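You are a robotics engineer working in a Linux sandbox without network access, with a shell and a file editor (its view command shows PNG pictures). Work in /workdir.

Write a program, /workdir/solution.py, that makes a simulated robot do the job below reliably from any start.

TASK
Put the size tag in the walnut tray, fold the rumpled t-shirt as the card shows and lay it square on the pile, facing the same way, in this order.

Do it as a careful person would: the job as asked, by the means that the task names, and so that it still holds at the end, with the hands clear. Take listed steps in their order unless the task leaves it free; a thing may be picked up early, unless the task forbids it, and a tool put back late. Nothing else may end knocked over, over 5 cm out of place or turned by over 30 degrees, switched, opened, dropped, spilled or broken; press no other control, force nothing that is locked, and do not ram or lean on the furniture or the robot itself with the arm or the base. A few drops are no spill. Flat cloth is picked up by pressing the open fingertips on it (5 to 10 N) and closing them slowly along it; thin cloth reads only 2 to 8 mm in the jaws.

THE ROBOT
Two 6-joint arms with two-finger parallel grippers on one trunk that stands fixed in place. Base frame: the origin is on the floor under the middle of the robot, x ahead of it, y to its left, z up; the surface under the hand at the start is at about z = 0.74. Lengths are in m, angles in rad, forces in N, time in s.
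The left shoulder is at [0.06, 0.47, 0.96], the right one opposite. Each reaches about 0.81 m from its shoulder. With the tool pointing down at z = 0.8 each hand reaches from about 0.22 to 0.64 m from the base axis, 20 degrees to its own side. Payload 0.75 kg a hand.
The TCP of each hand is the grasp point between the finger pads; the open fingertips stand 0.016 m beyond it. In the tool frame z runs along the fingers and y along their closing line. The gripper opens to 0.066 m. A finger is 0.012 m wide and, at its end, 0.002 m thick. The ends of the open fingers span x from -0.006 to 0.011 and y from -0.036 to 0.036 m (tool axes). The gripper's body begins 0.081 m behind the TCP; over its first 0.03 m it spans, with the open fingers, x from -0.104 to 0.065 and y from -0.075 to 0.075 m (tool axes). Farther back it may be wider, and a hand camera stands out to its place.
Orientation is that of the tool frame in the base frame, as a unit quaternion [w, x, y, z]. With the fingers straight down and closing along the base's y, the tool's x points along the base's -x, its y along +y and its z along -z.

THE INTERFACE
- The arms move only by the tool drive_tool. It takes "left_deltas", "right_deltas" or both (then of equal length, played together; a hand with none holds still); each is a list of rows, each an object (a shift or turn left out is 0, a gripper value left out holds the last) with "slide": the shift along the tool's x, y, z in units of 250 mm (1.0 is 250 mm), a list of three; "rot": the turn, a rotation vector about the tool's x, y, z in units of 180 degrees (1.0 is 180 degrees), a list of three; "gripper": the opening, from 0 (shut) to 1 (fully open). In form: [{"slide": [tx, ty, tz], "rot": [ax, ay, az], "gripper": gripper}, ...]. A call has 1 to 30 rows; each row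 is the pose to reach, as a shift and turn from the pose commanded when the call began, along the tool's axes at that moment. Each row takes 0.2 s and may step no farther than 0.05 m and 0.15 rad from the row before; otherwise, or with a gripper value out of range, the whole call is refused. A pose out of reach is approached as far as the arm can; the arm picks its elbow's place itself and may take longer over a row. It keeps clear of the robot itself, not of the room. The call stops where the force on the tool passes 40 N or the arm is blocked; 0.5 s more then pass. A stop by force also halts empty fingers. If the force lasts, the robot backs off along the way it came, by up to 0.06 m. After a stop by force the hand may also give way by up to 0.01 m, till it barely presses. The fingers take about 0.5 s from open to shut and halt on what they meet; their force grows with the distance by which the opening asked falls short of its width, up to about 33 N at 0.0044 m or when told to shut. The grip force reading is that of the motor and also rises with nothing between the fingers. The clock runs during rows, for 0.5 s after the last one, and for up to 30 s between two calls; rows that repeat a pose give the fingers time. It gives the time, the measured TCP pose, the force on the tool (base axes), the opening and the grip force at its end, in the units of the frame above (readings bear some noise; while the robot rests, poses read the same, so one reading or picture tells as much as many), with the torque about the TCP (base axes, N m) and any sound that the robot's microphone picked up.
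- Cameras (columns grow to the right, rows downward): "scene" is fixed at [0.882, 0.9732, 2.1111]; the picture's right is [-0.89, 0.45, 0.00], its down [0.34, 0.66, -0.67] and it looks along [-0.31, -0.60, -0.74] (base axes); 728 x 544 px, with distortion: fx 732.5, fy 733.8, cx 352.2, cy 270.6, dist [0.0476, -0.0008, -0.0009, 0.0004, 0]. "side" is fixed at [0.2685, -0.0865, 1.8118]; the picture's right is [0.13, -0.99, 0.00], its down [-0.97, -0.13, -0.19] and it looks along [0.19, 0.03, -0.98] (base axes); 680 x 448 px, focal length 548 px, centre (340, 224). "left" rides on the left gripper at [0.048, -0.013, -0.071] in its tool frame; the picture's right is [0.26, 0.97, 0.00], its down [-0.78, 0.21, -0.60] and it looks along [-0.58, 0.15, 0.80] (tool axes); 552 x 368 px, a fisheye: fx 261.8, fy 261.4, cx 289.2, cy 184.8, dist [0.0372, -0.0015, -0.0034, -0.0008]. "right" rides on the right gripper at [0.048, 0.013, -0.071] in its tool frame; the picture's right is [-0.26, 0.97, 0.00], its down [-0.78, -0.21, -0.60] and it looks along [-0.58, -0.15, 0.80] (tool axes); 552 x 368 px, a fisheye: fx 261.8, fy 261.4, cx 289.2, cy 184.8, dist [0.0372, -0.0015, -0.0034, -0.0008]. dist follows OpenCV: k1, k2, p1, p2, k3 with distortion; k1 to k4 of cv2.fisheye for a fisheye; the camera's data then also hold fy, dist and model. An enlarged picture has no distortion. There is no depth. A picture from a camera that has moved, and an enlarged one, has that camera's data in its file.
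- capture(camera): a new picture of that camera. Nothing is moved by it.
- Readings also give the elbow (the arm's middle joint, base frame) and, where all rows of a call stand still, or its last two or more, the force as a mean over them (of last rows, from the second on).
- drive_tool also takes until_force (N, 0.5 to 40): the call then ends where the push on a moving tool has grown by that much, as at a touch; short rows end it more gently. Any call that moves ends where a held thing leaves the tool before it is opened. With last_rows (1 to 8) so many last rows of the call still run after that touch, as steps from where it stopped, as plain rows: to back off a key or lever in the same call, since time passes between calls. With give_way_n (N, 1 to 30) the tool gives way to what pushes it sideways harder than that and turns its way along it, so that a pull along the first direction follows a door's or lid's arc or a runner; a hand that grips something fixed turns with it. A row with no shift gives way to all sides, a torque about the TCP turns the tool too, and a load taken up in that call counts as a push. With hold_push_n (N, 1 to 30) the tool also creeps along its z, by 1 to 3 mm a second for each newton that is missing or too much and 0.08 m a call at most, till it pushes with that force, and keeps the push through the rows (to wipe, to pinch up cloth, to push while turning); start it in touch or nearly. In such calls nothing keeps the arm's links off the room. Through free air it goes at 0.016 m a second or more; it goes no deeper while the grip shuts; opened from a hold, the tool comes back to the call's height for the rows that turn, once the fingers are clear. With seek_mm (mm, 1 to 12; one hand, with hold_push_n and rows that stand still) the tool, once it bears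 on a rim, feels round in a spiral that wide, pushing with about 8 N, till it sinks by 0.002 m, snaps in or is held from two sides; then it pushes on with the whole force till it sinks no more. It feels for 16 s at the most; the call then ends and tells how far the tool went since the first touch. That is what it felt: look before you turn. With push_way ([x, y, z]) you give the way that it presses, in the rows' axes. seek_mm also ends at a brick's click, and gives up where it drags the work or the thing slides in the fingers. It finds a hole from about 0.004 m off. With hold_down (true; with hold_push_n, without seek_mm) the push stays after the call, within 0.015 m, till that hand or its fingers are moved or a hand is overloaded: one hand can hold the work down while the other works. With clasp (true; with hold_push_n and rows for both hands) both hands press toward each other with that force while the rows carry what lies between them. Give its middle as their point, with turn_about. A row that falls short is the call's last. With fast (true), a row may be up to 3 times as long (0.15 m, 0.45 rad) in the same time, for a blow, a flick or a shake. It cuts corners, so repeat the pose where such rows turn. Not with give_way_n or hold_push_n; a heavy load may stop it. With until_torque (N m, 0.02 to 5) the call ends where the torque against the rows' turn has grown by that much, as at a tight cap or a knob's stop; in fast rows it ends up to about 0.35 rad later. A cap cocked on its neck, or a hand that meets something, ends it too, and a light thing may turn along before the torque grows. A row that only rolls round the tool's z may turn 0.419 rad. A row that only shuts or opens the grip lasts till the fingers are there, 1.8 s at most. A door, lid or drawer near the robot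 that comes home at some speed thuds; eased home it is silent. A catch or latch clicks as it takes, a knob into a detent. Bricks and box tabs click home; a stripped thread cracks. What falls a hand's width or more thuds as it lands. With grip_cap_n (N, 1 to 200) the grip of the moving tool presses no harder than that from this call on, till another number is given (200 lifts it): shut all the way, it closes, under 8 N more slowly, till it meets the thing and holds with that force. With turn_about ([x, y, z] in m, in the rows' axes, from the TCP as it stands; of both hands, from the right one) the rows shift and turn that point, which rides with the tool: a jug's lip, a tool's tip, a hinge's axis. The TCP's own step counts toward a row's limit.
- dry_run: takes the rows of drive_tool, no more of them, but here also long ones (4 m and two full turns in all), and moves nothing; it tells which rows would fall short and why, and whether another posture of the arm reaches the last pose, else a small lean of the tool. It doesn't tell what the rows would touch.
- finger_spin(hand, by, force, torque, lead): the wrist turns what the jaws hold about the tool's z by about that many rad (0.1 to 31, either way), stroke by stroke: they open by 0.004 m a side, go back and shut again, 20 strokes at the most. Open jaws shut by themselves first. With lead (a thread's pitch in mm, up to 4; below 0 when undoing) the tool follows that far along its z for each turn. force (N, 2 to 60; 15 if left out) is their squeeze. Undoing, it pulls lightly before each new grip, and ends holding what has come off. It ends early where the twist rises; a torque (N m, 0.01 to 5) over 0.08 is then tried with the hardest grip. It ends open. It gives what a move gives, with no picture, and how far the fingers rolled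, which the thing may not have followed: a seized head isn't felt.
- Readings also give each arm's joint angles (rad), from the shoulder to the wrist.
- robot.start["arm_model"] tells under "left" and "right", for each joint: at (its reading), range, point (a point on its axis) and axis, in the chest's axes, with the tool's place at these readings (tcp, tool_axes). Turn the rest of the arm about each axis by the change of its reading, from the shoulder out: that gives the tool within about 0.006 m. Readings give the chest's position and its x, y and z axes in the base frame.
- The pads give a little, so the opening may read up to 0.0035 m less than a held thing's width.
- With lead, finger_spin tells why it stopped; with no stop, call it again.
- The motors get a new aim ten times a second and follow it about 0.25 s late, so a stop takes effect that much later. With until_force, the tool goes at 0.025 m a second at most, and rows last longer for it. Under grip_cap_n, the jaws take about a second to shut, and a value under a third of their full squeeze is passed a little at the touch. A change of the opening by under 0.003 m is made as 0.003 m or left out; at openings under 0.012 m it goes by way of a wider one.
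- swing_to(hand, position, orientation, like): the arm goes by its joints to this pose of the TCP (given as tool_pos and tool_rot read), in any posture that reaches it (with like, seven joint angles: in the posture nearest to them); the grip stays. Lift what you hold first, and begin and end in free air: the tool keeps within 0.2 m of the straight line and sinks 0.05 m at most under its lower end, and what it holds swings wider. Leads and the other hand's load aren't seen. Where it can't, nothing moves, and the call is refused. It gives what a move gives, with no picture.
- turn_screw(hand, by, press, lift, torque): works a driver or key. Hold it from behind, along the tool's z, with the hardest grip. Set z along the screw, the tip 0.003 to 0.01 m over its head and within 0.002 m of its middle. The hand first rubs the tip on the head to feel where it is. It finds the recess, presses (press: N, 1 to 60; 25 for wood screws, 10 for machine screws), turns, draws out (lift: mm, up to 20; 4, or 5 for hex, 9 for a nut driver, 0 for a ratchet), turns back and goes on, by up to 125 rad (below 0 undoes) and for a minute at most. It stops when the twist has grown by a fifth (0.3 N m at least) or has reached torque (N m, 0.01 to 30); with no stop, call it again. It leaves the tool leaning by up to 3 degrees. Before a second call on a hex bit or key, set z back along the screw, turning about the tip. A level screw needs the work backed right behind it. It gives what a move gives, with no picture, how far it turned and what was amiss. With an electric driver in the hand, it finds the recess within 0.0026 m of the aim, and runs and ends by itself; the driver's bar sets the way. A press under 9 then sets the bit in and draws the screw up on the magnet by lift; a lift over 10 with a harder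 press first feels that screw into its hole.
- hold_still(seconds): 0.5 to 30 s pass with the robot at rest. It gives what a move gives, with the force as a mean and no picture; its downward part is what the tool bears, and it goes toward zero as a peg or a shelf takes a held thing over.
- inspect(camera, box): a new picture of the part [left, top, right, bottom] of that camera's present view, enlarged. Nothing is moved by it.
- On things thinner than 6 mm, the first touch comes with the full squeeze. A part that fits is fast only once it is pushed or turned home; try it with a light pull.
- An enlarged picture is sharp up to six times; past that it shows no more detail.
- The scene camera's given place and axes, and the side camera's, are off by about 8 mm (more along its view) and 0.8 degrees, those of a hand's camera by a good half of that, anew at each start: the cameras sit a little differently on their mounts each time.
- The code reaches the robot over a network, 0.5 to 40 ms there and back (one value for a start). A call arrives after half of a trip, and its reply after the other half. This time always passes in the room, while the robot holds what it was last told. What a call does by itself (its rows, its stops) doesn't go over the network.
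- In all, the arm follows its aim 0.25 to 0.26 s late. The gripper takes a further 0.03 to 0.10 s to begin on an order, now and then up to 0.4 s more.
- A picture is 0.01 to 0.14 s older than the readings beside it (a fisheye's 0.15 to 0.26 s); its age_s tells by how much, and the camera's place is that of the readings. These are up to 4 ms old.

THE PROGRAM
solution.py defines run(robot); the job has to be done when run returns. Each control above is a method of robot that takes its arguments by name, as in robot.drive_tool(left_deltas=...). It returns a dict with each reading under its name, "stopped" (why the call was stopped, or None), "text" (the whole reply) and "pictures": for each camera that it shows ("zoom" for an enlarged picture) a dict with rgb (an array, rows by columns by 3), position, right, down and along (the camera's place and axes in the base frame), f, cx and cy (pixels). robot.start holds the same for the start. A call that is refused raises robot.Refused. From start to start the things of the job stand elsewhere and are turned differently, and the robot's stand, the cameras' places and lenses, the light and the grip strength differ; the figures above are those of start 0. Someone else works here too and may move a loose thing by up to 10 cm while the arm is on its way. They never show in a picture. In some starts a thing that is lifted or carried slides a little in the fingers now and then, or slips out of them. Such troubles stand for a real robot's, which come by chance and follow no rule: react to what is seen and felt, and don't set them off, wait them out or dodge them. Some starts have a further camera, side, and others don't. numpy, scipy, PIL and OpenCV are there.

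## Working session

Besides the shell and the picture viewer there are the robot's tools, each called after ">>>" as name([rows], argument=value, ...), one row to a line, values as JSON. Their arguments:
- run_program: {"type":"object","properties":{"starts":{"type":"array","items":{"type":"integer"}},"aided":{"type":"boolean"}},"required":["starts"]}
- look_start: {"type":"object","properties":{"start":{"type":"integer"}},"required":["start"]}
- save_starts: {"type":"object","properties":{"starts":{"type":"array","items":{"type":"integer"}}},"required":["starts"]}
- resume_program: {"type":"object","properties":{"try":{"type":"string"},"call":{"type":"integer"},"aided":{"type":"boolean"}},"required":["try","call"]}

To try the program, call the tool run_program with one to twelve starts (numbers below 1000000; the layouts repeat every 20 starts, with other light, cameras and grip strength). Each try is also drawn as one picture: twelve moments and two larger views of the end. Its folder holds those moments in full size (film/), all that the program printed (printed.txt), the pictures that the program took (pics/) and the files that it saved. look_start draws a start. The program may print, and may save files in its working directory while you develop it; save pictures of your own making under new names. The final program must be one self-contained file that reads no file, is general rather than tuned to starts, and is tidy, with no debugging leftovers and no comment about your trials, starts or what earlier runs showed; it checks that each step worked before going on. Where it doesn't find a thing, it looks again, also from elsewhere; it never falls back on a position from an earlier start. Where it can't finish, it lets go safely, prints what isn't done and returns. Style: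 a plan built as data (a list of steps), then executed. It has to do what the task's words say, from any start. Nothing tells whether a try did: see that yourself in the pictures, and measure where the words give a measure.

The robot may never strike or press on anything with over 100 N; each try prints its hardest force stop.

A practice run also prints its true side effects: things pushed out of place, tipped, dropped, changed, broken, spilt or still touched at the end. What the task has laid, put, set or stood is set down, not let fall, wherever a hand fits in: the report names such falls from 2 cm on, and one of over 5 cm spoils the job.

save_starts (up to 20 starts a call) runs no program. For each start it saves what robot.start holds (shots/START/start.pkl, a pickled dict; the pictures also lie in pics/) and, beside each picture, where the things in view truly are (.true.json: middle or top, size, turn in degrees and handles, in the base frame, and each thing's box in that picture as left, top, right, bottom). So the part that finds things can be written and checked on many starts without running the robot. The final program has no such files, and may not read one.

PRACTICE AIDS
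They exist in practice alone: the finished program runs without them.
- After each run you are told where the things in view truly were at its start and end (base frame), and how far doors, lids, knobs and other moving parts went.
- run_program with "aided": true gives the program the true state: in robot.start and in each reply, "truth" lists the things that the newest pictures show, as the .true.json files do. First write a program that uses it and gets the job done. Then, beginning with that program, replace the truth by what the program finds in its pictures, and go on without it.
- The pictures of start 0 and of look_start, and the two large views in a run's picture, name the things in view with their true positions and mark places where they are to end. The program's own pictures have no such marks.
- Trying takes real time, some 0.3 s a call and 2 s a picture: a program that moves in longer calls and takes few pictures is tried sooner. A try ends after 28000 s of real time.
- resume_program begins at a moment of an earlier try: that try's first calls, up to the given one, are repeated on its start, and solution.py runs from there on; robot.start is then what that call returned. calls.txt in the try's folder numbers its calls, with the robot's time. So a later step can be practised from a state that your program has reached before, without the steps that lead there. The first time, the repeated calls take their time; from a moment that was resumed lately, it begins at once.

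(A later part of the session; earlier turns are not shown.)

```bash
cd /workdir/dev; ls; wc -l parts/*; ls /workdir; ls /workdir/tries 2>/dev/null | tail -15
```

```text
__pycache__
ba.py
ba2.py
bench.py
body.pkl
brief.py
build.py
cam.py
core.py
core_023.py
core_025.py
core_026.py
devkit.py
dig.py
e1.py
ed.py
exp015.py
exp018.py
exp019.py
exp020.py
exp021.py
exp022.py
exp024.py
exp025.py
exp026.py
final.py
lib.py
looks.py
mock.py
ms.py
ms2.py
ob.py
obl.py
old_50_cloth.py
parts
parts_022
pk.py
sh2.py
show.py
sumplan.sh
t_b.py
t_b2.py
t_b3.py
t_b4.py
t_body.py
t_body2.py
t_cal.py
t_cal2.py
t_cal3.py
t_field.py
t_find.py
t_heap.py
t_look.py
t_map.py
t_p.py
t_plan.py
t_print.py
t_prof.py
t_push.py
t_r.py
t_reach.py
t_room.py
t_room2.py
t_tag.py
t_tag2.py
t_tag3.py
t_z.py
tops.py
tp.py
va.py
vb.py
vr.py
vz.py
world.py
wrapper.py
  169 parts/10_geometry.py
  100 parts/20_views.py
   88 parts/30_map.py
  155 parts/35_find.py
   98 parts/36_shirt.py
  162 parts/40_body.py
  100 parts/50_cloth.py
  156 parts/55_scene.py
  291 parts/60_things.py
  140 parts/70_fold.py
   73 parts/80_plan.py
    4 parts/99_dev.py
 1536 total
dev
pics
runs
shots
solution.py
start0
v
```

```bash
cd /workdir/dev; cat parts/55_scene.py parts/60_things.py
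```

```text
# ---------------------------------------------------------------- keeping track


class Scene:
    """Where things were last seen, and the ways of looking again."""

    def __init__(self, body):
        self.body, self.eyes, self.surveys = body, None, 0
        self.edge = self.left_end = self.card = None
        self.tag = self.tray = self.pile = self.heap = self.shirt = None
        self.tag_set_down, self.top, self.homes = False, None, {}

    def views(self, stations):
        """A picture from each of some poses, given by hand."""
        body, views = self.body, []
        for poses in stations:
            ways = {h: [poses.get(h, mirrored(h, *PARKED))] for h in HANDS}
            if not body.move(ways, 1.0, rest=1):
                body.move(ways, 1.0, rest=1)
            body.realign()
            views += [body.view(hand) for hand in poses]
        TRACE("views", views)
        return views

    def both(self, rows, y=0.0):
        return self.views([{hand: mirrored(hand, *row, y) for hand in HANDS} for row in rows])

    def overhead(self, y):
        near = sum(self.body.aim(hand)[0] for hand in HANDS) < 0.8
        return self.both(OVERHEAD if near else OVERHEAD[::-1], y)

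    def close_up(self, xy, z):
        """Two pictures of a place, as steeply as the nearer hand can take them."""
        hand = "left" if xy[1] > 0 else "right"
        bearing, stations = self.body.arms[hand].bearing(xy), []
        tilts = np.array(sorted(np.arange(-0.5, 0.9, 0.05), key=abs))[:, None]
        for yaw in bearing + np.sign(self.body.aim(hand)[3] - bearing + 1e-9) * vec(0.9, -0.7):
            places = xy - 0.25 * np.sin(tilts) * way(bearing) + 0.03 * way(yaw)
            poses = np.c_[places, z + 0.25 * np.cos(tilts), yaw + 0 * tilts, tilts * way(bearing) - 0.25 * way(yaw)]
            stations.append({hand: poses[self.body.fits(hand, poses, 1.0).argmax()]})
        return self.views(stations)

    def chart(self, views, z, xy=None, radius=0.2):
        """The views laid on the plane at height z: about one place, or over all of the table."""
        grid = Grid((0.12, 0.95), (-0.72, 0.6), 0.003) if xy is None else Grid.around(xy, radius)
        return Chart(grid, views, self.eyes, z)

    def survey(self):
        """Calibrates the arms and finds all things; each time from a little elsewhere."""
        views = self.both(SURVEY, (0.0, -0.04, 0.04)[self.surveys % 3])
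        self.surveys += 1
        self.eyes = {hand: Eye([view for view in views if view.hand == hand]) for hand in HANDS}
        calibrate(views, {hand: eye.field for hand, eye in self.eyes.items()})
        chart = self.chart(views, TABLE + 0.002)
        (self.edge, self.left_end), self.card = find_table(chart), find_card(chart)
        if self.card:
            for height in (0.05, 0.12, 0.19, 0.265):
                back = 0.56 * (height - 0.05)
                tier = Box(self.card.world(back / 2, 0), self.card.angle, (0.2 - back, max(self.card.size[1], 0.43)))
                self.body.room["card", height] = (tier, TABLE + height)
        self.put("pile", find_pile(self.chart(views, PILE_TOP - 0.017)), PILE_TOP)
        self.put("tray", find_tray(self.chart(views, TRAY_RIM - 0.004)), TRAY_RIM)
        if self.pile and self.tray:
            heap = chart.grid.blobs(chart.footprint & (self.pile.distance(chart.grid.xy) > 0.015), 0.005)
            if heap:
                self.heap = chart.grid.outline(heap[0])
                self.body.room["heap"] = (Box(chart.grid.xy[heap[0]].mean(0), 0, (0.11, 0.11)), TABLE + 0.1)
            self.tag = self.tag_in(views)
        TRACE("survey", self.edge, self.left_end, self.card, self.pile, self.tray, self.tag)

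    def put(self, name, box, top):
        setattr(self, name, box)
        if box:
            self.body.room[name] = (box, top)

    def support(self, xy):
        """The height of what a small thing at this place rests on."""
        return PILE_TOP if self.pile.distance(xy) < 0 else TRAY_FLOOR if self.tray.distance(xy) < 0 else TABLE

    def tag_in(self, views, xy=None, radius=0.12):
        if xy is None:
            chart = self.chart(views, PILE_TOP + TAG_HEIGHT)
            tag = find_tag(chart, self.pile.distance(chart.grid.xy) < 0)
            chart = self.chart(views, TABLE + TAG_HEIGHT)
            tag = tag or find_tag(chart, chart.grid.xy[..., 0] > self.edge)
            return tag and self.tag_in(views, tag.middle, 0.04)
        chart = self.chart(views, self.support(xy) + TAG_HEIGHT, xy, radius + 0.07)
        tag = find_tag(chart, np.linalg.norm(chart.grid.xy - xy, axis=2) < radius)
        return self.tag_in(views, tag.middle, 0.03) if tag and radius > 0.05 else tag

    def see_tag(self, views=None):
        """Looks for the tag where it should be, and then everywhere."""
        tag = self.tag_in(views or self.close_up(self.tag.middle, self.support(self.tag.middle)), self.tag.middle)
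        if tag is None:
            views = self.both(SURVEY[1::2])
            self.see_tray(views)
            tag = self.tag_in(views)
        if tag is None:
            raise Failed("the size tag is not to be seen")
        self.tag = tag
        TRACE("see", "tag", tag)

    def see_tray(self, views=None):
        """Looks for the tray where it should be, and then everywhere."""
        views = views or self.close_up(self.tray.middle, TRAY_RIM)
        tray = find_tray(self.chart(views, TRAY_RIM - 0.004, self.tray.middle, 0.25))
        tray = tray or find_tray(self.chart(self.both(SURVEY[1::2]), TRAY_RIM - 0.004))
        if tray is None:
            raise Failed("the tray is not to be seen")
        self.put("tray", Box(tray.middle, self.tray.angle + wrap(tray.angle - self.tray.angle, np.pi / 2), TRAY_SIZE), TRAY_RIM)
        TRACE("see", "tray", self.tray)

    def see_pile(self, views=None):
        """Fits the pile's outline anew, and gives the frame of the top shirt's print if that shows."""
        for attempt in range(2):
            views = self.both(SURVEY[1::2]) if attempt else views or self.close_up(self.pile.middle, PILE_TOP)
            chart = self.chart(views, PILE_TOP - 0.017, self.pile.middle, 0.27)
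            grid, usual = chart.grid, self.pile.distance(chart.grid.xy) < 0
            blobs = grid.blobs(grid.opened(chart.cloth, 0.002), 0.02)
            if blobs:
                blob = max(blobs, key=lambda blob: (blob & usual).sum())
                middle = grid.xy[blob].mean(0) if grid.area(blob) < 0.055 else self.pile.middle
                pile = Box(middle, self.pile.angle, PILE_SIZE).fitted(grid.outline(blob))
                if np.abs(pile.size - PILE_SIZE).max() < 0.06:
                    self.put("pile", Box(pile.middle, pile.angle, PILE_SIZE), PILE_TOP)
                    chart = self.chart(views, PILE_TOP, pile.middle)
                    frame, match, _ = find_print(chart, pile.distance(chart.grid.xy) < 0)
                    TRACE("see", "pile", pile, frame, round(match, 2))
                    return frame if match > 0.65 else None
        raise Failed("the pile is not to be seen")

    def see_shirt(self, y):
        """Finds the largest piece of cloth beside the pile, and gives the views."""
        for shift in (0.0, -0.08, 0.08):
            views = self.overhead(y + shift)
            chart = Chart(Grid((0.14, 0.82), (y - 0.42, y + 0.42)), views, self.eyes, TABLE + 0.005)
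            beside = self.pile.distance(chart.grid.xy) > 0.012
            blobs = chart.grid.blobs(chart.grid.opened(chart.cloth & beside, 0.002), 0.012)
            if blobs:
                self.shirt = Shirt(chart, blobs[0])
                TRACE("see", "shirt", self.shirt)
                return views
        raise Failed("the shirt is not to be seen")

    def middle(self):
        """The y about which the shirt is spread."""
        return float(np.clip(self.homes.get("pile", self.pile).rim()[:, 1].max() + 0.22, 0.0, 0.06))

    def farthest(self, y):
        """How far ahead cloth can be laid about this y."""
        if self.card is None:
            return 0.69
        foot = self.card.world(-0.1, vec(-0.5, 0.5) * max(self.card.size[1], 0.43))
        return min(0.69, np.interp([y - 0.15, y + 0.15], foot[:, 1], foot[:, 0]).min() - 0.02)


# ---------------------------------------------------------------- the tag and the tray

CARRYING = TABLE + 0.145


def grasps(body, hand, box, z, grip):
    """Poses that close across a box, for each lean and either way round, and their cost: infinite where they don't fit."""
    flip, lean = (a.ravel() for a in np.meshgrid((0, np.pi), np.arange(-0.7, 0.75, 0.1)))
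    bearing = body.arms[hand].bearing(box.middle)
    swing = wrap(box.angle + flip - bearing)
    poses = level(box.middle, z, bearing + swing, lean)
    fits = body.fits(hand, poses, grip) & body.arms[hand].reaches(shifted(poses, -0.012 * UP)) & (np.abs(swing) < 2.4)
    return poses, np.where(fits, np.abs(lean) + 0.15 * np.abs(swing), np.inf)


def transfer(body, hand, start, start_z, goals, goal_z, grip):
    """The best poses for taking a box and putting it at one of some goals, and that goal; or None."""
    takes, effort = grasps(body, hand, start, start_z, grip)
    best = (np.inf, None)
    for goal in goals:
        puts, cost = grasps(body, hand, goal, goal_z, grip)
        i = (cost + effort).argmin()
        if (cost + effort)[i] < best[0]:
            best = ((cost + effort)[i], (takes[i], puts[i], goal))
    return best[1]


def tag_transfer(scene, hand, tag, goals):
    return transfer(scene.body, hand, tag, scene.support(tag.middle) + 0.003, goals, scene.support(goals[0].middle) + 0.001, 1.0)


def in_tray(scene):
    return [scene.tag.moved(scene.tray.middle, scene.tray.angle + k * np.pi / 2) for k in range(4)]


def hand_for_tray(scene, tag):
    return next((hand for hand in HANDS if tag_transfer(scene, hand, tag, in_tray(scene))), None)


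def carry_tag(scene, hand, goals):
    body = scene.body
    take, _, _ = tag_transfer(scene, hand, scene.tag, goals)
    body.alone(hand, backed(take, 0.1), 1.0)
    tag = scene.tag_in([body.view(hand)], scene.tag.middle, 0.05)
    TRACE("see", "hover", tag)
    if tag and not tag.near(scene.tag, 0.02, 0.3, np.pi):
        raise Failed("the size tag has been moved")
    take, put, goal = tag_transfer(scene, hand, tag or scene.tag, goals) or tag_transfer(scene, hand, scene.tag, goals)
    scene.tag_set_down = False
    if not (body.arrive(hand, take) and body.set_grip([hand], 0.0) and 0.012 < body.opening(hand) < 0.046):
        body.let_go([hand], 1.0)
        raise Failed("the size tag was missed")
    TRACE("took", hand, body.opening(hand), body.pose(hand) - take)
    scene.tag = goal
    held = body.move({hand: [raised(take, CARRYING), raised(put, CARRYING)]}, step=0.04) and body.opening(hand) > 0.012
    if body.opening(hand) > 0.012:
        scene.tag_set_down = body.arrive(hand, put) and held and body.opening(hand) > 0.012
    TRACE("put", hand, body.opening(hand), body.pose(hand) - put, body.state[hand + "_force"])
    body.let_go([hand], 0.9)


def free_spots(scene):
    """Places and headings for the tag on the bare table between the arms, the best first."""
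    grid = Grid((0.28, 0.58), (-0.24, 0.24), 0.01)
    taken = np.zeros(grid.xy.shape[:2], np.uint8)
    cv2.fillPoly(taken, [np.int32((scene.heap - grid.origin)[:, ::-1] / grid.cell + 0.5)], 1)
    gaps = [grid.distance(taken > 0), scene.pile.distance(grid.xy), scene.tray.distance(grid.xy), grid.xy[..., 0] - scene.edge]
    far = np.max([np.linalg.norm(grid.xy - arm.shoulder[:2], axis=2) for arm in scene.body.arms.values()], axis=0)
    spots = []
    for angle in np.arange(0, np.pi, np.pi / 6):
        rim = np.vstack([Box((0, 0), angle, size).rim() for size in (TAG_SIZE, (0.02, 0.09))])
        room = grid.read(np.min(gaps, axis=0), grid.xy[:, :, None] + rim).min(-1)
        good = (room > 0.004) & (far < 0.7)
        spots += [(cost, xy, angle) for cost, xy in zip((np.maximum(far, 0.6) - 3 * np.minimum(room, 0.025))[good], grid.xy[good])]
    return [Box(xy, angle, TAG_SIZE) for _, xy, angle in sorted(spots, key=lambda spot: spot[0])]


def pass_tag(scene):
    """Where no hand reaches both the tag and the tray, one lays the tag out for the other."""
    if hand_for_tray(scene, scene.tag):
        return
    hand = "left" if scene.tag.middle[1] > 0 else "right"
    for spot in free_spots(scene)[:600]:
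        goals = [spot, spot.moved(spot.middle, spot.angle + np.pi)]
        if tag_transfer(scene, hand, scene.tag, goals) and hand_for_tray(scene, spot):
            TRACE("spot", spot)
            return carry_tag(scene, hand, goals)
    raise Failed("there is no free spot for the size tag")


def tag_within_reach(scene):
    scene.see_tag()
    return hand_for_tray(scene, scene.tag) is not None


def stow_tag(scene):
    hand = hand_for_tray(scene, scene.tag)
    if hand is None:
        raise Failed("the size tag lies out of reach")
    carry_tag(scene, hand, in_tray(scene))


def tag_stowed(scene):
    views = scene.close_up(scene.tray.middle, TRAY_RIM)
    scene.see_tray(views)
    scene.see_tag(views)
    return scene.tag_set_down and scene.tray.distance(scene.tag.rim()).max() < -0.002


def slide_tray(scene, goal):
    """Takes the tray by a wall that the tag leaves free, and slides it over the table."""
    body, tray = scene.body, scene.tray
    options = []
    for angle in tray.angle + np.arange(4) * np.pi / 2:
        wall = Box(tray.middle + (TRAY_SIZE[0] / 2 - 0.004) * way(angle + np.pi / 2), angle, (0.02, 0.04))
        poses = transfer(body, "left", wall, TRAY_FLOOR + 0.004, [wall.moved(wall.middle + goal - tray.middle)], TRAY_FLOOR + 0.004, 0.45)
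        if poses:
            options.append((max(0.035 - scene.tag.distance(wall.middle), 0) + 0.01 * np.linalg.norm(poses[0][4:]), poses))
    if not options:
        raise Failed("the tray lies out of reach")
    take, put, _ = min(options, key=lambda option: option[0])[1]
    body.alone("left", shifted(take, 0.12 * UP), 0.45)
    if body.arrive("left", take) and body.set_grip(["left"], 0.0) and 0.002 < body.opening("left") < 0.014:
        TRACE("took", "tray", body.opening("left"), body.pose("left") - take)
        body.move({"left": [body.aim("left") + put - take]}, step=0.025)
        scene.tag, scene.tray = scene.tag.moved(scene.tag.middle + goal - tray.middle), tray.moved(goal)
    TRACE("put", "tray", body.opening("left"), body.pose("left") - put, body.state["left_force"])
    body.let_go(["left"], 0.45)


def tray_in_way(scene):
    """How far the tray reaches into the place where the shirt is folded."""
    return max(scene.middle() + 0.245, 0.29) - scene.tray.rim()[:, 1].min()


def move_tray_aside(scene):
    if tray_in_way(scene) > 0:
        scene.homes.setdefault("tray", scene.tray)
        x, y = scene.tray.middle
        slide_tray(scene, vec(np.clip(x, 0.38, 0.5), min(y + tray_in_way(scene) + 0.025, scene.left_end - 0.07)))


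def tray_aside(scene):
    if "tray" in scene.homes:
        scene.see_tray()
    return tray_in_way(scene) < 0.005


def move_tray_back(scene):
    if "tray" in scene.homes:
        views = scene.close_up(scene.tray.middle, TRAY_RIM)
        scene.see_tray(views)
        scene.tag = scene.tag_in(views, scene.tray.middle, 0.05) or scene.tag
        slide_tray(scene, scene.homes["tray"].middle)


def tray_back(scene):
    scene.see_tray()
    return scene.tray.near(scene.homes.get("tray", scene.tray), 0.025, 0.35)


# ---------------------------------------------------------------- the pile


# Where two fingertips push the pile: which way, how far behind its middle, and how sharply it can then be steered (rad/m).
Face = namedtuple("Face", "angle depth steering")
FACES = [Face(k * np.pi / 2, PILE_SIZE[k % 2] / 2, 4.0) for k in range(4)] + [Face(-0.66, 0.105, 1.5), Face(np.pi - 0.62, 0.105, 0.5)]


def stroke(start, face, length, spin, bow=0.0):
    """Rows of the pile's place and heading while it is pushed along like a cart."""
    parts = np.linspace(0, 1, 13)
    turns = start[2] + spin * parts + bow * np.sin(np.pi * parts)
    steps = way(face.angle + (turns[1:] + turns[:-1]) / 2).T * length / 12
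    return np.c_[start[:2] + np.cumsum(np.vstack([(0, 0), steps]), axis=0), turns]


def strokes_to(start, goal):
    """The faces from which the pile can be steered towards a goal, each with its stroke."""
    shift = goal[:2] - start[:2]
    for face, slack in product(FACES, (-0.2, -0.1, 0, 0.1, 0.2)):
        forward = shift @ way(start[2] + face.angle)
        if forward > 0.008:
            most = face.steering * forward
            spin = np.clip(wrap(goal[2] + slack - start[2]), -most, most)
            aside = wrap(heading(shift) - start[2] - face.angle - spin / 2)
            bow = np.clip(aside * np.pi / 2, *vec(-1, 1) * (most - abs(spin)) / np.pi)
            chord = stroke(start, face, 1, spin, bow)[-1, :2] - start[:2]
            yield face, stroke(start, face, shift @ chord / (chord @ chord), spin, bow)


def routes(start, goal):
    """Ways of getting the pile nearer a goal in one stroke or two, the best first."""

    def miss(row):
        turned, too_far = abs(wrap(row[2] - goal[2])), max(row[0] - goal[0], 0)
        return np.linalg.norm(row[:2] - goal[:2]) + too_far + 0.05 * turned + 0.3 * max(turned - 0.2, 0)

    def cost(route):
        track = np.vstack([rows for _, rows in route])
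        astray = np.abs(track[:, :2] - (start + goal)[:2] / 2) - np.abs(start - goal)[:2] / 2
        return miss(track[-1]) + max(astray.max() - 0.025, 0) + 0.008 * np.abs(np.diff(track[:, 2])).sum() + 0.018 * len(route)

    firsts = product(FACES, np.arange(0.04, 0.25, 0.03), (-0.7, 0, 0.7))
    firsts = [(face, stroke(start, face, length, part * face.steering * length)) for face, length, part in firsts]
    found = [[push] for push in firsts + list(strokes_to(start, goal))]
    found += [[first, last] for first in firsts for last in strokes_to(first[1][-1], goal)]
    return sorted((route for route in found if miss(route[-1][1][-1]) < miss(start)), key=cost)


def pushing_poses(body, face, rows, least_lean):
    """A hand that can make a stroke with its open fingertips low against the pile, and its poses; or None."""
    facings, leans = rows[:, 2] + face.angle, sorted(np.arange(least_lean, 0.8, 0.05), key=lambda lean: abs(lean - 0.4))
    places = rows[:, :2] - face.depth * way(facings).T
    for hand, flip in product(HANDS[::-1], (0, 1)):
        bearing = body.arms[hand].bearing(places[0])
        yaws = facings - facings[0] + bearing + wrap(facings[0] + flip * np.pi - bearing)
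        poses = np.vstack([level(places, TABLE + 0.014, yaws, lean * (1 - 2 * flip)) for lean in leans])
        good = (body.fits(hand, poses, 1.0) & body.arms[hand].reaches(shifted(poses, -0.008 * UP))).reshape(len(leans), -1)
        if good.any(0).all():
            poses = poses[good.argmax(0) * len(rows) + np.arange(len(rows))]
            start = body.eased(hand, shifted(poses[0], -0.04 * way(facings[0])), 1.0)
            if start is not None:
                return hand, np.vstack([start, poses])
    return None


def push_pile(scene, goal, least_lean):
    """Makes the first stroke of the best route that the hands can follow. Leaning fingers keep clear of a shirt on top."""
    body, tried = scene.body, {}
    body.room.pop("pile", None)

    def poses_for(push):
        if id(push) not in tried:
            tried[id(push)] = pushing_poses(body, *push, least_lean)
        return tried[id(push)]

    found = routes(at(scene.pile.middle, scene.pile.angle), at(goal.middle, goal.angle))
    route = next((route for route in found if all(map(poses_for, route))), None)
    if route is None:
        raise Failed("the pile lies out of reach")
    (hand, poses), end = poses_for(route[0]), route[0][1][-1]
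    TRACE("push", hand, scene.pile, [(FACES.index(face), rows[-1]) for face, rows in route], "goal", goal, poses[1], poses[-1], len(tried))
    body.alone(hand, raised(poses[0], CARRYING), 1.0)
    if body.arrive(hand, poses[0]):
        body.move({hand: list(shifted(poses[1:], (body.aim(hand)[2] - poses[0][2]) * UP))}, step=0.035)
        scene.pile = scene.pile.moved(end[:2], end[2])
    TRACE("pushed", body.pose(hand) - poses[-1], body.state[hand + "_force"])
    away = shifted(body.aim(hand), at(-0.035 * way(end[2] + route[0][0].angle), 0.005))
    body.move({hand: [away, raised(away, CARRYING)]})


def stretch_to(scene, pile):
    """How far the left hand has to reach to lay the shirt on the pile there."""
    return np.linalg.norm(pile.world(-0.094, -0.115) - scene.body.arms["left"].shoulder[:2])


def laying_place(scene):
    """Where both hands can lay the shirt on the pile, as far as may be from the shirt."""
    places = (Box((max(0.405, scene.edge + 0.11), y), -0.3, PILE_SIZE) for y in np.arange(-0.2, 0.1, 0.002))
    return next(place for place in places if stretch_to(scene, place) < 0.708)


def fetch_pile(scene):
    if "pile" not in scene.homes:
        frame = scene.see_pile()
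        if frame and abs(wrap(frame.angle - scene.pile.angle)) > np.pi / 2:
            scene.pile = scene.pile.moved(scene.pile.middle, wrap(scene.pile.angle + np.pi))
        scene.homes["pile"] = scene.pile
    push_pile(scene, laying_place(scene), -0.25)


def pile_fetched(scene):
    scene.see_pile()
    pile, place = scene.pile, laying_place(scene)
    if stretch_to(scene, pile) > 0.728 or pile.middle[0] > place.middle[0] + 0.022 or not pile.near(place, 0.045, 0.22):
        return False
    frame = scene.shirt and scene.shirt.frame
    return not frame or pinch_poses(scene.body, seam_spots(frame, SECOND_SIDE, (-0.034, -0.187)), TABLE, 0.72) is not None


def return_pile(scene):
    if "pile" in scene.homes:
        push_pile(scene, scene.homes["pile"], 0.1)


def pile_back(scene):
    scene.see_pile()
    return scene.pile.near(scene.homes.get("pile", scene.pile), 0.026, 0.3)
```

```bash
cd /workdir/dev; cat parts/10_geometry.py parts/20_views.py parts/30_map.py
```

```text
"""Puts the size tag in the tray, folds the t-shirt as the card shows and lays it on the pile.

The arms first calibrate themselves from their hand cameras. Every later step looks at the table
from above, acts on what it sees and checks the result.
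"""
from collections import Counter, namedtuple
from contextlib import suppress
from itertools import combinations, product

import cv2
import numpy as np
from scipy import ndimage
from scipy.optimize import least_squares, minimize
from scipy.spatial.transform import Rotation

HANDS = ("left", "right")
SIGN = {"left": 1, "right": -1}
TABLE = 0.74
PILE_TOP, PILE_SIZE = TABLE + 0.042, (0.208, 0.18)
TRAY_FLOOR, TRAY_RIM, TRAY_SIZE = TABLE + 0.005, TABLE + 0.022, (0.13, 0.13)
TAG_HEIGHT, TAG_SIZE = 0.018, (0.09, 0.04)
TAG_ZONES = (0.058, 0.022), (0.082, 0.032), TAG_SIZE, (0.106, 0.056)  # its lettering, the bare margin, its brim and what lies around it
UP = np.array([0.0, 0.0, 1.0])


class Failed(Exception):
    """A step can't be finished."""


# ---------------------------------------------------------------- geometry


def vec(*values):
    return np.array(values, float)


def unit(v):
    return np.asarray(v, float) / (np.linalg.norm(v, axis=-1, keepdims=True) + 1e-12)


def at(xy, z):
    return vec(xy[0], xy[1], z)


def heading(v):
    return float(np.arctan2(v[1], v[0]))


def way(angle):
    return vec(np.cos(angle), np.sin(angle))


def wrap(angle, period=2 * np.pi):
    return (angle + period / 2) % period - period / 2


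def turn(rotvec):
    """The rotation matrix of a rotation vector, or one for each row."""
    rotvec = np.asarray(rotvec, float)
    return cv2.Rodrigues(rotvec)[0] if rotvec.ndim == 1 else Rotation.from_rotvec(rotvec).as_matrix()


def rotvec_of(rot):
    return Rotation.from_matrix(rot).as_rotvec()


def from_quaternion(q):
    return Rotation.from_quat(np.roll(q, -1)).as_matrix()


def pose_at(xy, z, yaw, lean=(0.0, 0.0)):
    """A tool pose as six numbers: place, the heading of the hand's front, and the fingers' lean from straight down."""
    return vec(xy[0], xy[1], z, yaw, lean[0], lean[1])


def frame_of(pose):
    lean = turn(pose[..., [5, 4, 3]] * [1, -1, 0])
    return pose[..., :3], lean @ turn(pose[..., 3:4] * UP) @ np.diag([-1.0, 1.0, -1.0])


def pose_of(pos, rot):
    lean = unit(rot[:2, 2]) * np.arccos(np.clip(-rot[2, 2], -1, 1))
    return pose_at(pos, pos[2], heading(-turn([-lean[1], lean[0], 0]) @ rot[:, 0]), lean)


def level(xy, z, yaw, lean):
    """Poses with both fingertips at height z about xy, the fingers leaning towards the hand's front."""
    yaw, lean = np.broadcast_arrays(yaw, lean)
    ahead = np.c_[np.cos(yaw), np.sin(yaw)]
    height = z + 0.016 * np.cos(lean) + 0.006 * np.abs(np.sin(lean))
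    return np.c_[xy - 0.016 * np.sin(lean)[:, None] * ahead, height, yaw, lean[:, None] * ahead]


def shifted(pose, by):
    return pose + np.r_[by, np.zeros(6 - len(by))]


def raised(pose, z):
    return np.r_[pose[:2], z, pose[3:]]


def backed(pose, by):
    """A pose drawn back along its fingers."""
    return shifted(pose, -by * frame_of(pose)[1][:, 2])


def hand_balls(poses, grip):
    """Balls that cover a hand but for its fingertips: their middles at each pose, and their radii."""
    half = 0.033 * grip
    balls = [(0, k * (half + 0.006), -0.035, 0.018) for k in (1, -1)]
    balls += [(0, k * max(half + 0.017, 0.03), -0.082, 0.026) for k in (1, -1)] + [(0, k * 0.06, -0.096, 0.021) for k in (1, -1)]
    balls += [(0, 0, -0.08, 0.033), (0, 0, -0.125, 0.04), (0, 0, -0.2, 0.042), (0.048, 0, -0.078, 0.02), (-0.083, 0, -0.107, 0.032)]
    pos, rot = frame_of(poses)
    return pos[..., None, :] + np.array(balls)[:, :3] @ np.swapaxes(rot, -1, -2), np.array(balls)[:, 3]


def hands_gap(left, right, grip):
    (a, radii), (b, _) = hand_balls(left, grip), hand_balls(right, grip)
    return (np.linalg.norm(a[..., :, None, :] - b[..., None, :, :], axis=-1) - radii - radii[:, None]).min((-1, -2))


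class Arm:
    """One arm's kinematics, with the errors of its joint readings and of its camera's mount."""

    UPPER, FORE, HAND = 0.30594, 0.3, 0.2

    def __init__(self, hand):
        self.shoulder = vec(0.06, 0.47 * SIGN[hand], 0.96)
        self.errors = np.zeros(12)

    def bearing(self, pos):
        return heading(pos[:2] - self.shoulder[:2])

    def forward(self, q):
        waist = turn(UP * q[0])
        upper = waist @ turn([0, q[1], 0])
        fore = upper @ turn([0, q[2], 0])
        rot = fore @ turn(UP * q[3]) @ turn([0, q[4], 0]) @ turn(UP * q[5])
        return self.shoulder + self.UPPER * upper[:, 2] + self.FORE * fore[:, 2] + self.HAND * rot[:, 2], rot

    def inverse(self, pos, rot):
        x, y, z = (pos - self.HAND * rot[..., 2] - self.shoulder).T
        span = np.minimum(np.sqrt(x * x + y * y + z * z), self.UPPER + self.FORE - 1e-6)
        inner = np.arccos((span**2 + self.UPPER**2 - self.FORE**2) / (2 * span * self.UPPER))
        bend = np.arccos((span**2 - self.UPPER**2 - self.FORE**2) / (2 * self.UPPER * self.FORE))
        waist, upper = np.arctan2(y, x), np.arctan2(np.hypot(x, y), z) - inner
        m = (turn(np.multiply.outer(-upper - bend, (0, 1, 0))) @ turn(np.multiply.outer(-waist, UP)) @ rot).T
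        pitch = np.arccos(np.clip(m[2, 2], -1, 1))
        return np.array([waist, upper, bend, np.arctan2(m[2, 1], m[2, 0]), pitch, np.arctan2(m[1, 2], -m[0, 2])]).T

    def true_pose(self, pos, rot):
        pose = pose_of(*self.forward(self.inverse(pos, rot) + self.errors[:6]))
        pose[3] = self.bearing(pose) + wrap(pose[3] - self.bearing(pose))
        return pose

    def frame_to_ask(self, pose):
        return self.forward(self.inverse(*frame_of(pose)) - self.errors[:6])

    def reaches(self, poses):
        q = (self.inverse(*frame_of(poses)) - self.errors[:6]).T
        return (q[1] < 1.375) & (q[2] > 0.34) & (abs(q[3]) < 2.0) & (0.25 < q[4]) & (q[4] < 2.12) & (abs(q[5]) < 2.9)

    def camera(self, view, errors=None):
        """The true place and axes (as rows) of the hand camera that took a view."""
        errors = self.errors if errors is None else errors
        pos, rot = self.forward(view.joints + errors[:6])
        return pos + rot @ (view.mount_place + errors[9:]), view.mount_axes @ (rot @ turn(errors[6:9])).T


# ---------------------------------------------------------------- pictures


class View:
    """A picture from a hand's fisheye camera, with the arm's posture at that moment."""

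    def __init__(self, hand, arm, picture, pos, rot):
        self.hand, self.arm, self.rgb = hand, arm, picture["rgb"]
        self.focal = vec(picture["f"], picture.get("fy", picture["f"]))
        self.centre = vec(picture["cx"], picture["cy"])
        self.lens = np.r_[np.asarray(picture["dist"], float)[3::-1], 1.0]
        self.joints = arm.inverse(pos, rot)
        self.mount_place = rot.T @ (np.asarray(picture["position"]) - pos)
        self.mount_axes = unit(np.array([picture["right"], picture["down"], picture["along"]])) @ rot

    def rays(self, pixels):
        """Directions in the camera's own axes."""
        spread = (np.reshape(pixels, (-1, 2)) - self.centre) / self.focal
        angle = bent = np.linalg.norm(spread, axis=1)
        for _ in range(8):
            angle = bent / np.polyval(self.lens, angle**2)
        return np.c_[unit(spread) * np.sin(angle)[:, None], np.cos(angle)]

    def pixels(self, points):
        place, axes = self.arm.camera(self)
        local = (points - place) @ axes.T
        angle = np.minimum(np.arctan2(np.linalg.norm(local[..., :2], axis=-1), local[..., 2]), 1.5)
        return unit(local[..., :2]) * (angle * np.polyval(self.lens, angle**2))[..., None] * self.focal + self.centre


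def clear_field(views):
    """The part of a hand camera's picture that is free: bounded by the edges that stay put as the hand moves."""
    slopes = []
    for view in views:
        light = np.log(cv2.GaussianBlur(view.rgb.astype(np.float32), (0, 0), 1.2) + 8)
        slopes.append(np.sqrt(sum((slope**2).sum(2) for slope in np.gradient(light, axis=(0, 1)))))
    labels, _ = ndimage.label(np.percentile(slopes, 30, axis=0) > 0.035)
    outlines = (labels > 0) & (np.bincount(labels.ravel())[labels] > 250)
    room = ndimage.distance_transform_edt(~outlines)
    labels, _ = ndimage.label(room > 14)
    widest = labels == np.argmax(np.bincount(labels.ravel())[1:]) + 1
    return ndimage.distance_transform_edt(~widest) < 11


def matched_rays(views, fields):
    """Pairs of sight lines to the same spot: the two views' numbers and the two rays."""
    sift, found = cv2.SIFT_create(1200, contrastThreshold=0.015), []
    for view in views:
        grey = (255 * (cv2.cvtColor(view.rgb, cv2.COLOR_RGB2GRAY) / 255.0) ** 0.6).astype(np.uint8)
        spots, looks = sift.detectAndCompute(grey, fields[view.hand].astype(np.uint8))
        found.append((view.rays([s.pt for s in spots]), unit(np.sqrt(looks))) if len(spots) > 2 else None)
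    pairs = []
    for a, b in combinations([i for i, f in enumerate(found) if f], 2):
        if np.linalg.norm(views[a].arm.camera(views[a])[0] - views[b].arm.camera(views[b])[0]) < 0.04:
            continue
        gaps = np.sqrt(np.maximum(2 - 2 * found[a][1] @ found[b][1].T, 0))
        best, two = gaps.argmin(1), np.partition(gaps, 1, axis=1)
        good = (two[:, 0] < 0.78 * two[:, 1]) & (gaps.argmin(0)[best] == np.arange(len(best)))
        pairs.append(np.c_[np.tile([a, b], (good.sum(), 1)), found[a][0][good], found[b][0][best[good]]])
    pairs = np.vstack(pairs)
    return pairs[:, 0].astype(int), pairs[:, 1].astype(int), pairs[:, 2:5], pairs[:, 5:]


def calibrate(views, fields):
    """Sets the arms' errors so that matched sight lines meet; gives the spots where they do."""
    a, b, ray_a, ray_b = matched_rays(views, fields)
    spread = np.repeat([0.02, 0.008, 0.008, 0.05, 0.02, 0.04, 0.008, 0.0035], [1, 1, 1, 1, 1, 1, 3, 3])
    arm = Arm("left")
    usual = arm.inverse(*frame_of(pose_at((0.45, 0.2), TABLE, -0.6)))  # here the readings' height can be trusted

    def lines(x):
        errors = dict(zip(HANDS, x.reshape(2, 12) * spread))
        places, axes = map(np.array, zip(*(v.arm.camera(v, errors[v.hand]) for v in views)))
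        return places[a], np.einsum("ni,nij->nj", ray_a, axes[a]), places[b], np.einsum("ni,nij->nj", ray_b, axes[b])

    def miss(x):
        from_a, along_a, from_b, along_b = lines(x)
        base = unit(from_b - from_a)
        across_a, across_b = np.cross(base, along_a), np.cross(base, along_b)
        return (across_a * along_b).sum(1) / np.sqrt((across_a**2 + across_b**2).sum(1) + 1e-4)

    def residuals(x, scale):
        m = miss(x) / scale
        heights = [arm.forward(usual + e[:6])[0][2] - TABLE for e in x.reshape(2, 12) * spread]
        return np.r_[0.5 * np.sign(m) * np.sqrt(np.log1p(m * m)), x, np.divide(heights, 0.0003)]

    x = np.zeros(24)
    for gate, scale in ((0.12, 0.02), (0.04, 0.006), (0.012, 0.002)):
        keep = np.abs(miss(x)) < gate
        a, b, ray_a, ray_b = a[keep], b[keep], ray_a[keep], ray_b[keep]
        x = least_squares(residuals, x, args=(scale,), max_nfev=15, ftol=1e-4).x
    for view in views:
        view.arm.errors = x.reshape(2, 12)[HANDS.index(view.hand)] * spread
    from_a, along_a, from_b, along_b = lines(x)
    normal = np.cross(along_a, along_b)
    depth = (np.cross(from_b - from_a, along_b) * normal).sum(1) / ((normal**2).sum(1) + 1e-9)
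    good = (np.abs(miss(x)) < 0.003) & (np.linalg.norm(normal, axis=1) > 0.2) & (depth > 0.05)
    return (from_a + depth[:, None] * along_a)[good]


# ---------------------------------------------------------------- the table from above


class Eye:
    """What is known of one hand camera: its free field, and the table's colour in its pictures."""

    def __init__(self, views):
        self.field = clear_field(views)
        patch = Grid((0.32, 0.6), (-0.6, 0.6), 0.01)
        samples = []
        for view in views:
            colour, seen = patch.sample(view, self.tints(view), TABLE, self.field)
            colour = colour[seen > 0.6]
            samples.append(colour[colour[:, 2] > np.percentile(colour[:, 2], 40)] if len(colour) else colour)
        self.table = np.median(np.vstack(samples), axis=0)

    @staticmethod
    def tints(view):
        """Per pixel, as logarithms: green over red, blue over green, and brightness."""
        red, green, blue = np.moveaxis(np.log(cv2.GaussianBlur(view.rgb.astype(np.float32), (0, 0), 0.7) + 8), 2, 0)
        return np.dstack([green - red, blue - green, (red + green + blue) / 3])


class Grid:
    """Square cells over a part of the table; rows run along x, columns along y."""

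    def __init__(self, xs, ys, cell=0.002):
        self.cell, self.origin = cell, vec(xs[0], ys[0])
        self.xy = np.dstack(np.meshgrid(np.arange(*xs, cell), np.arange(*ys, cell), indexing="ij"))

    @classmethod
    def around(cls, xy, radius, cell=0.002):
        return cls((xy[0] - radius, xy[0] + radius), (xy[1] - radius, xy[1] + radius), cell)

    def sample(self, view, image, z, field):
        """An image laid on the plane at height z, and how steeply each cell is seen (0: not at all)."""
        points = np.dstack([self.xy, np.full(self.xy.shape[:2], z)])
        u, v = np.moveaxis(view.pixels(points).astype(np.float32), 2, 0)
        inside = cv2.remap(field.astype(np.float32), u, v, cv2.INTER_LINEAR) > 0.99
        return cv2.remap(image, u, v, cv2.INTER_LINEAR), inside * unit(view.arm.camera(view)[0] - points)[..., 2]

    def read(self, layer, points):
        index = np.moveaxis((np.asarray(points) - self.origin) / self.cell, -1, 0)
        return ndimage.map_coordinates(layer.astype(np.float32), index.reshape(2, -1), order=1, mode="nearest").reshape(index.shape[1:])

    def opened(self, mask, radius):
        size = 2 * int(round(radius / self.cell)) + 1
        disc = cv2.getStructuringElement(cv2.MORPH_ELLIPSE, (size, size))
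        return cv2.morphologyEx(mask.astype(np.uint8), cv2.MORPH_OPEN, disc) > 0

    def distance(self, mask):
        """Signed distance to a mask's outline, positive outside."""
        outside, inside = ndimage.distance_transform_edt(~mask), ndimage.distance_transform_edt(mask)
        return np.where(mask, 0.5 - inside, outside - 0.5) * self.cell

    def blobs(self, mask, least=0.0):
        """The mask's connected parts of at least that area, largest first, their holes filled."""
        labels, count = ndimage.label(mask)
        areas = np.bincount(labels.ravel(), minlength=count + 1)[1:] * self.cell**2
        return [ndimage.binary_fill_holes(labels == i + 1) for i in np.argsort(-areas) if areas[i] >= least]

    def outline(self, mask):
        contours, _ = cv2.findContours(mask.astype(np.uint8), cv2.RETR_EXTERNAL, cv2.CHAIN_APPROX_NONE)
        return max(contours, key=len)[:, 0, ::-1] * self.cell + self.origin

    def area(self, mask):
        return mask.sum() * self.cell**2


class Chart:
    """Several views laid on one plane. Colours are given against the table's."""

    def __init__(self, grid, views, eyes, z):
        self.grid, layers, steep = grid, [], []
        for view in views:
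            eye = eyes[view.hand]
            layer, seen = grid.sample(view, eye.tints(view), z, eye.field)
            layers.append(layer - eye.table)
            steep.append(np.where(seen > 0.5, seen, 0))
        layers, steep = np.array(layers), np.array(steep)
        weights = steep**12
        self.seen = steep.max(0) > 0
        self.green, self.blue, self.light = np.moveaxis((layers * weights[..., None]).sum(0) / (weights.sum(0)[..., None] + 1e-12), 2, 0)
        self.least_green = np.where(steep > 0, layers[..., 0], np.inf).min(0)
        self.cloth = self.seen & (self.green > 0.24)
        self.footprint = self.seen & (self.least_green > 0.18)
```

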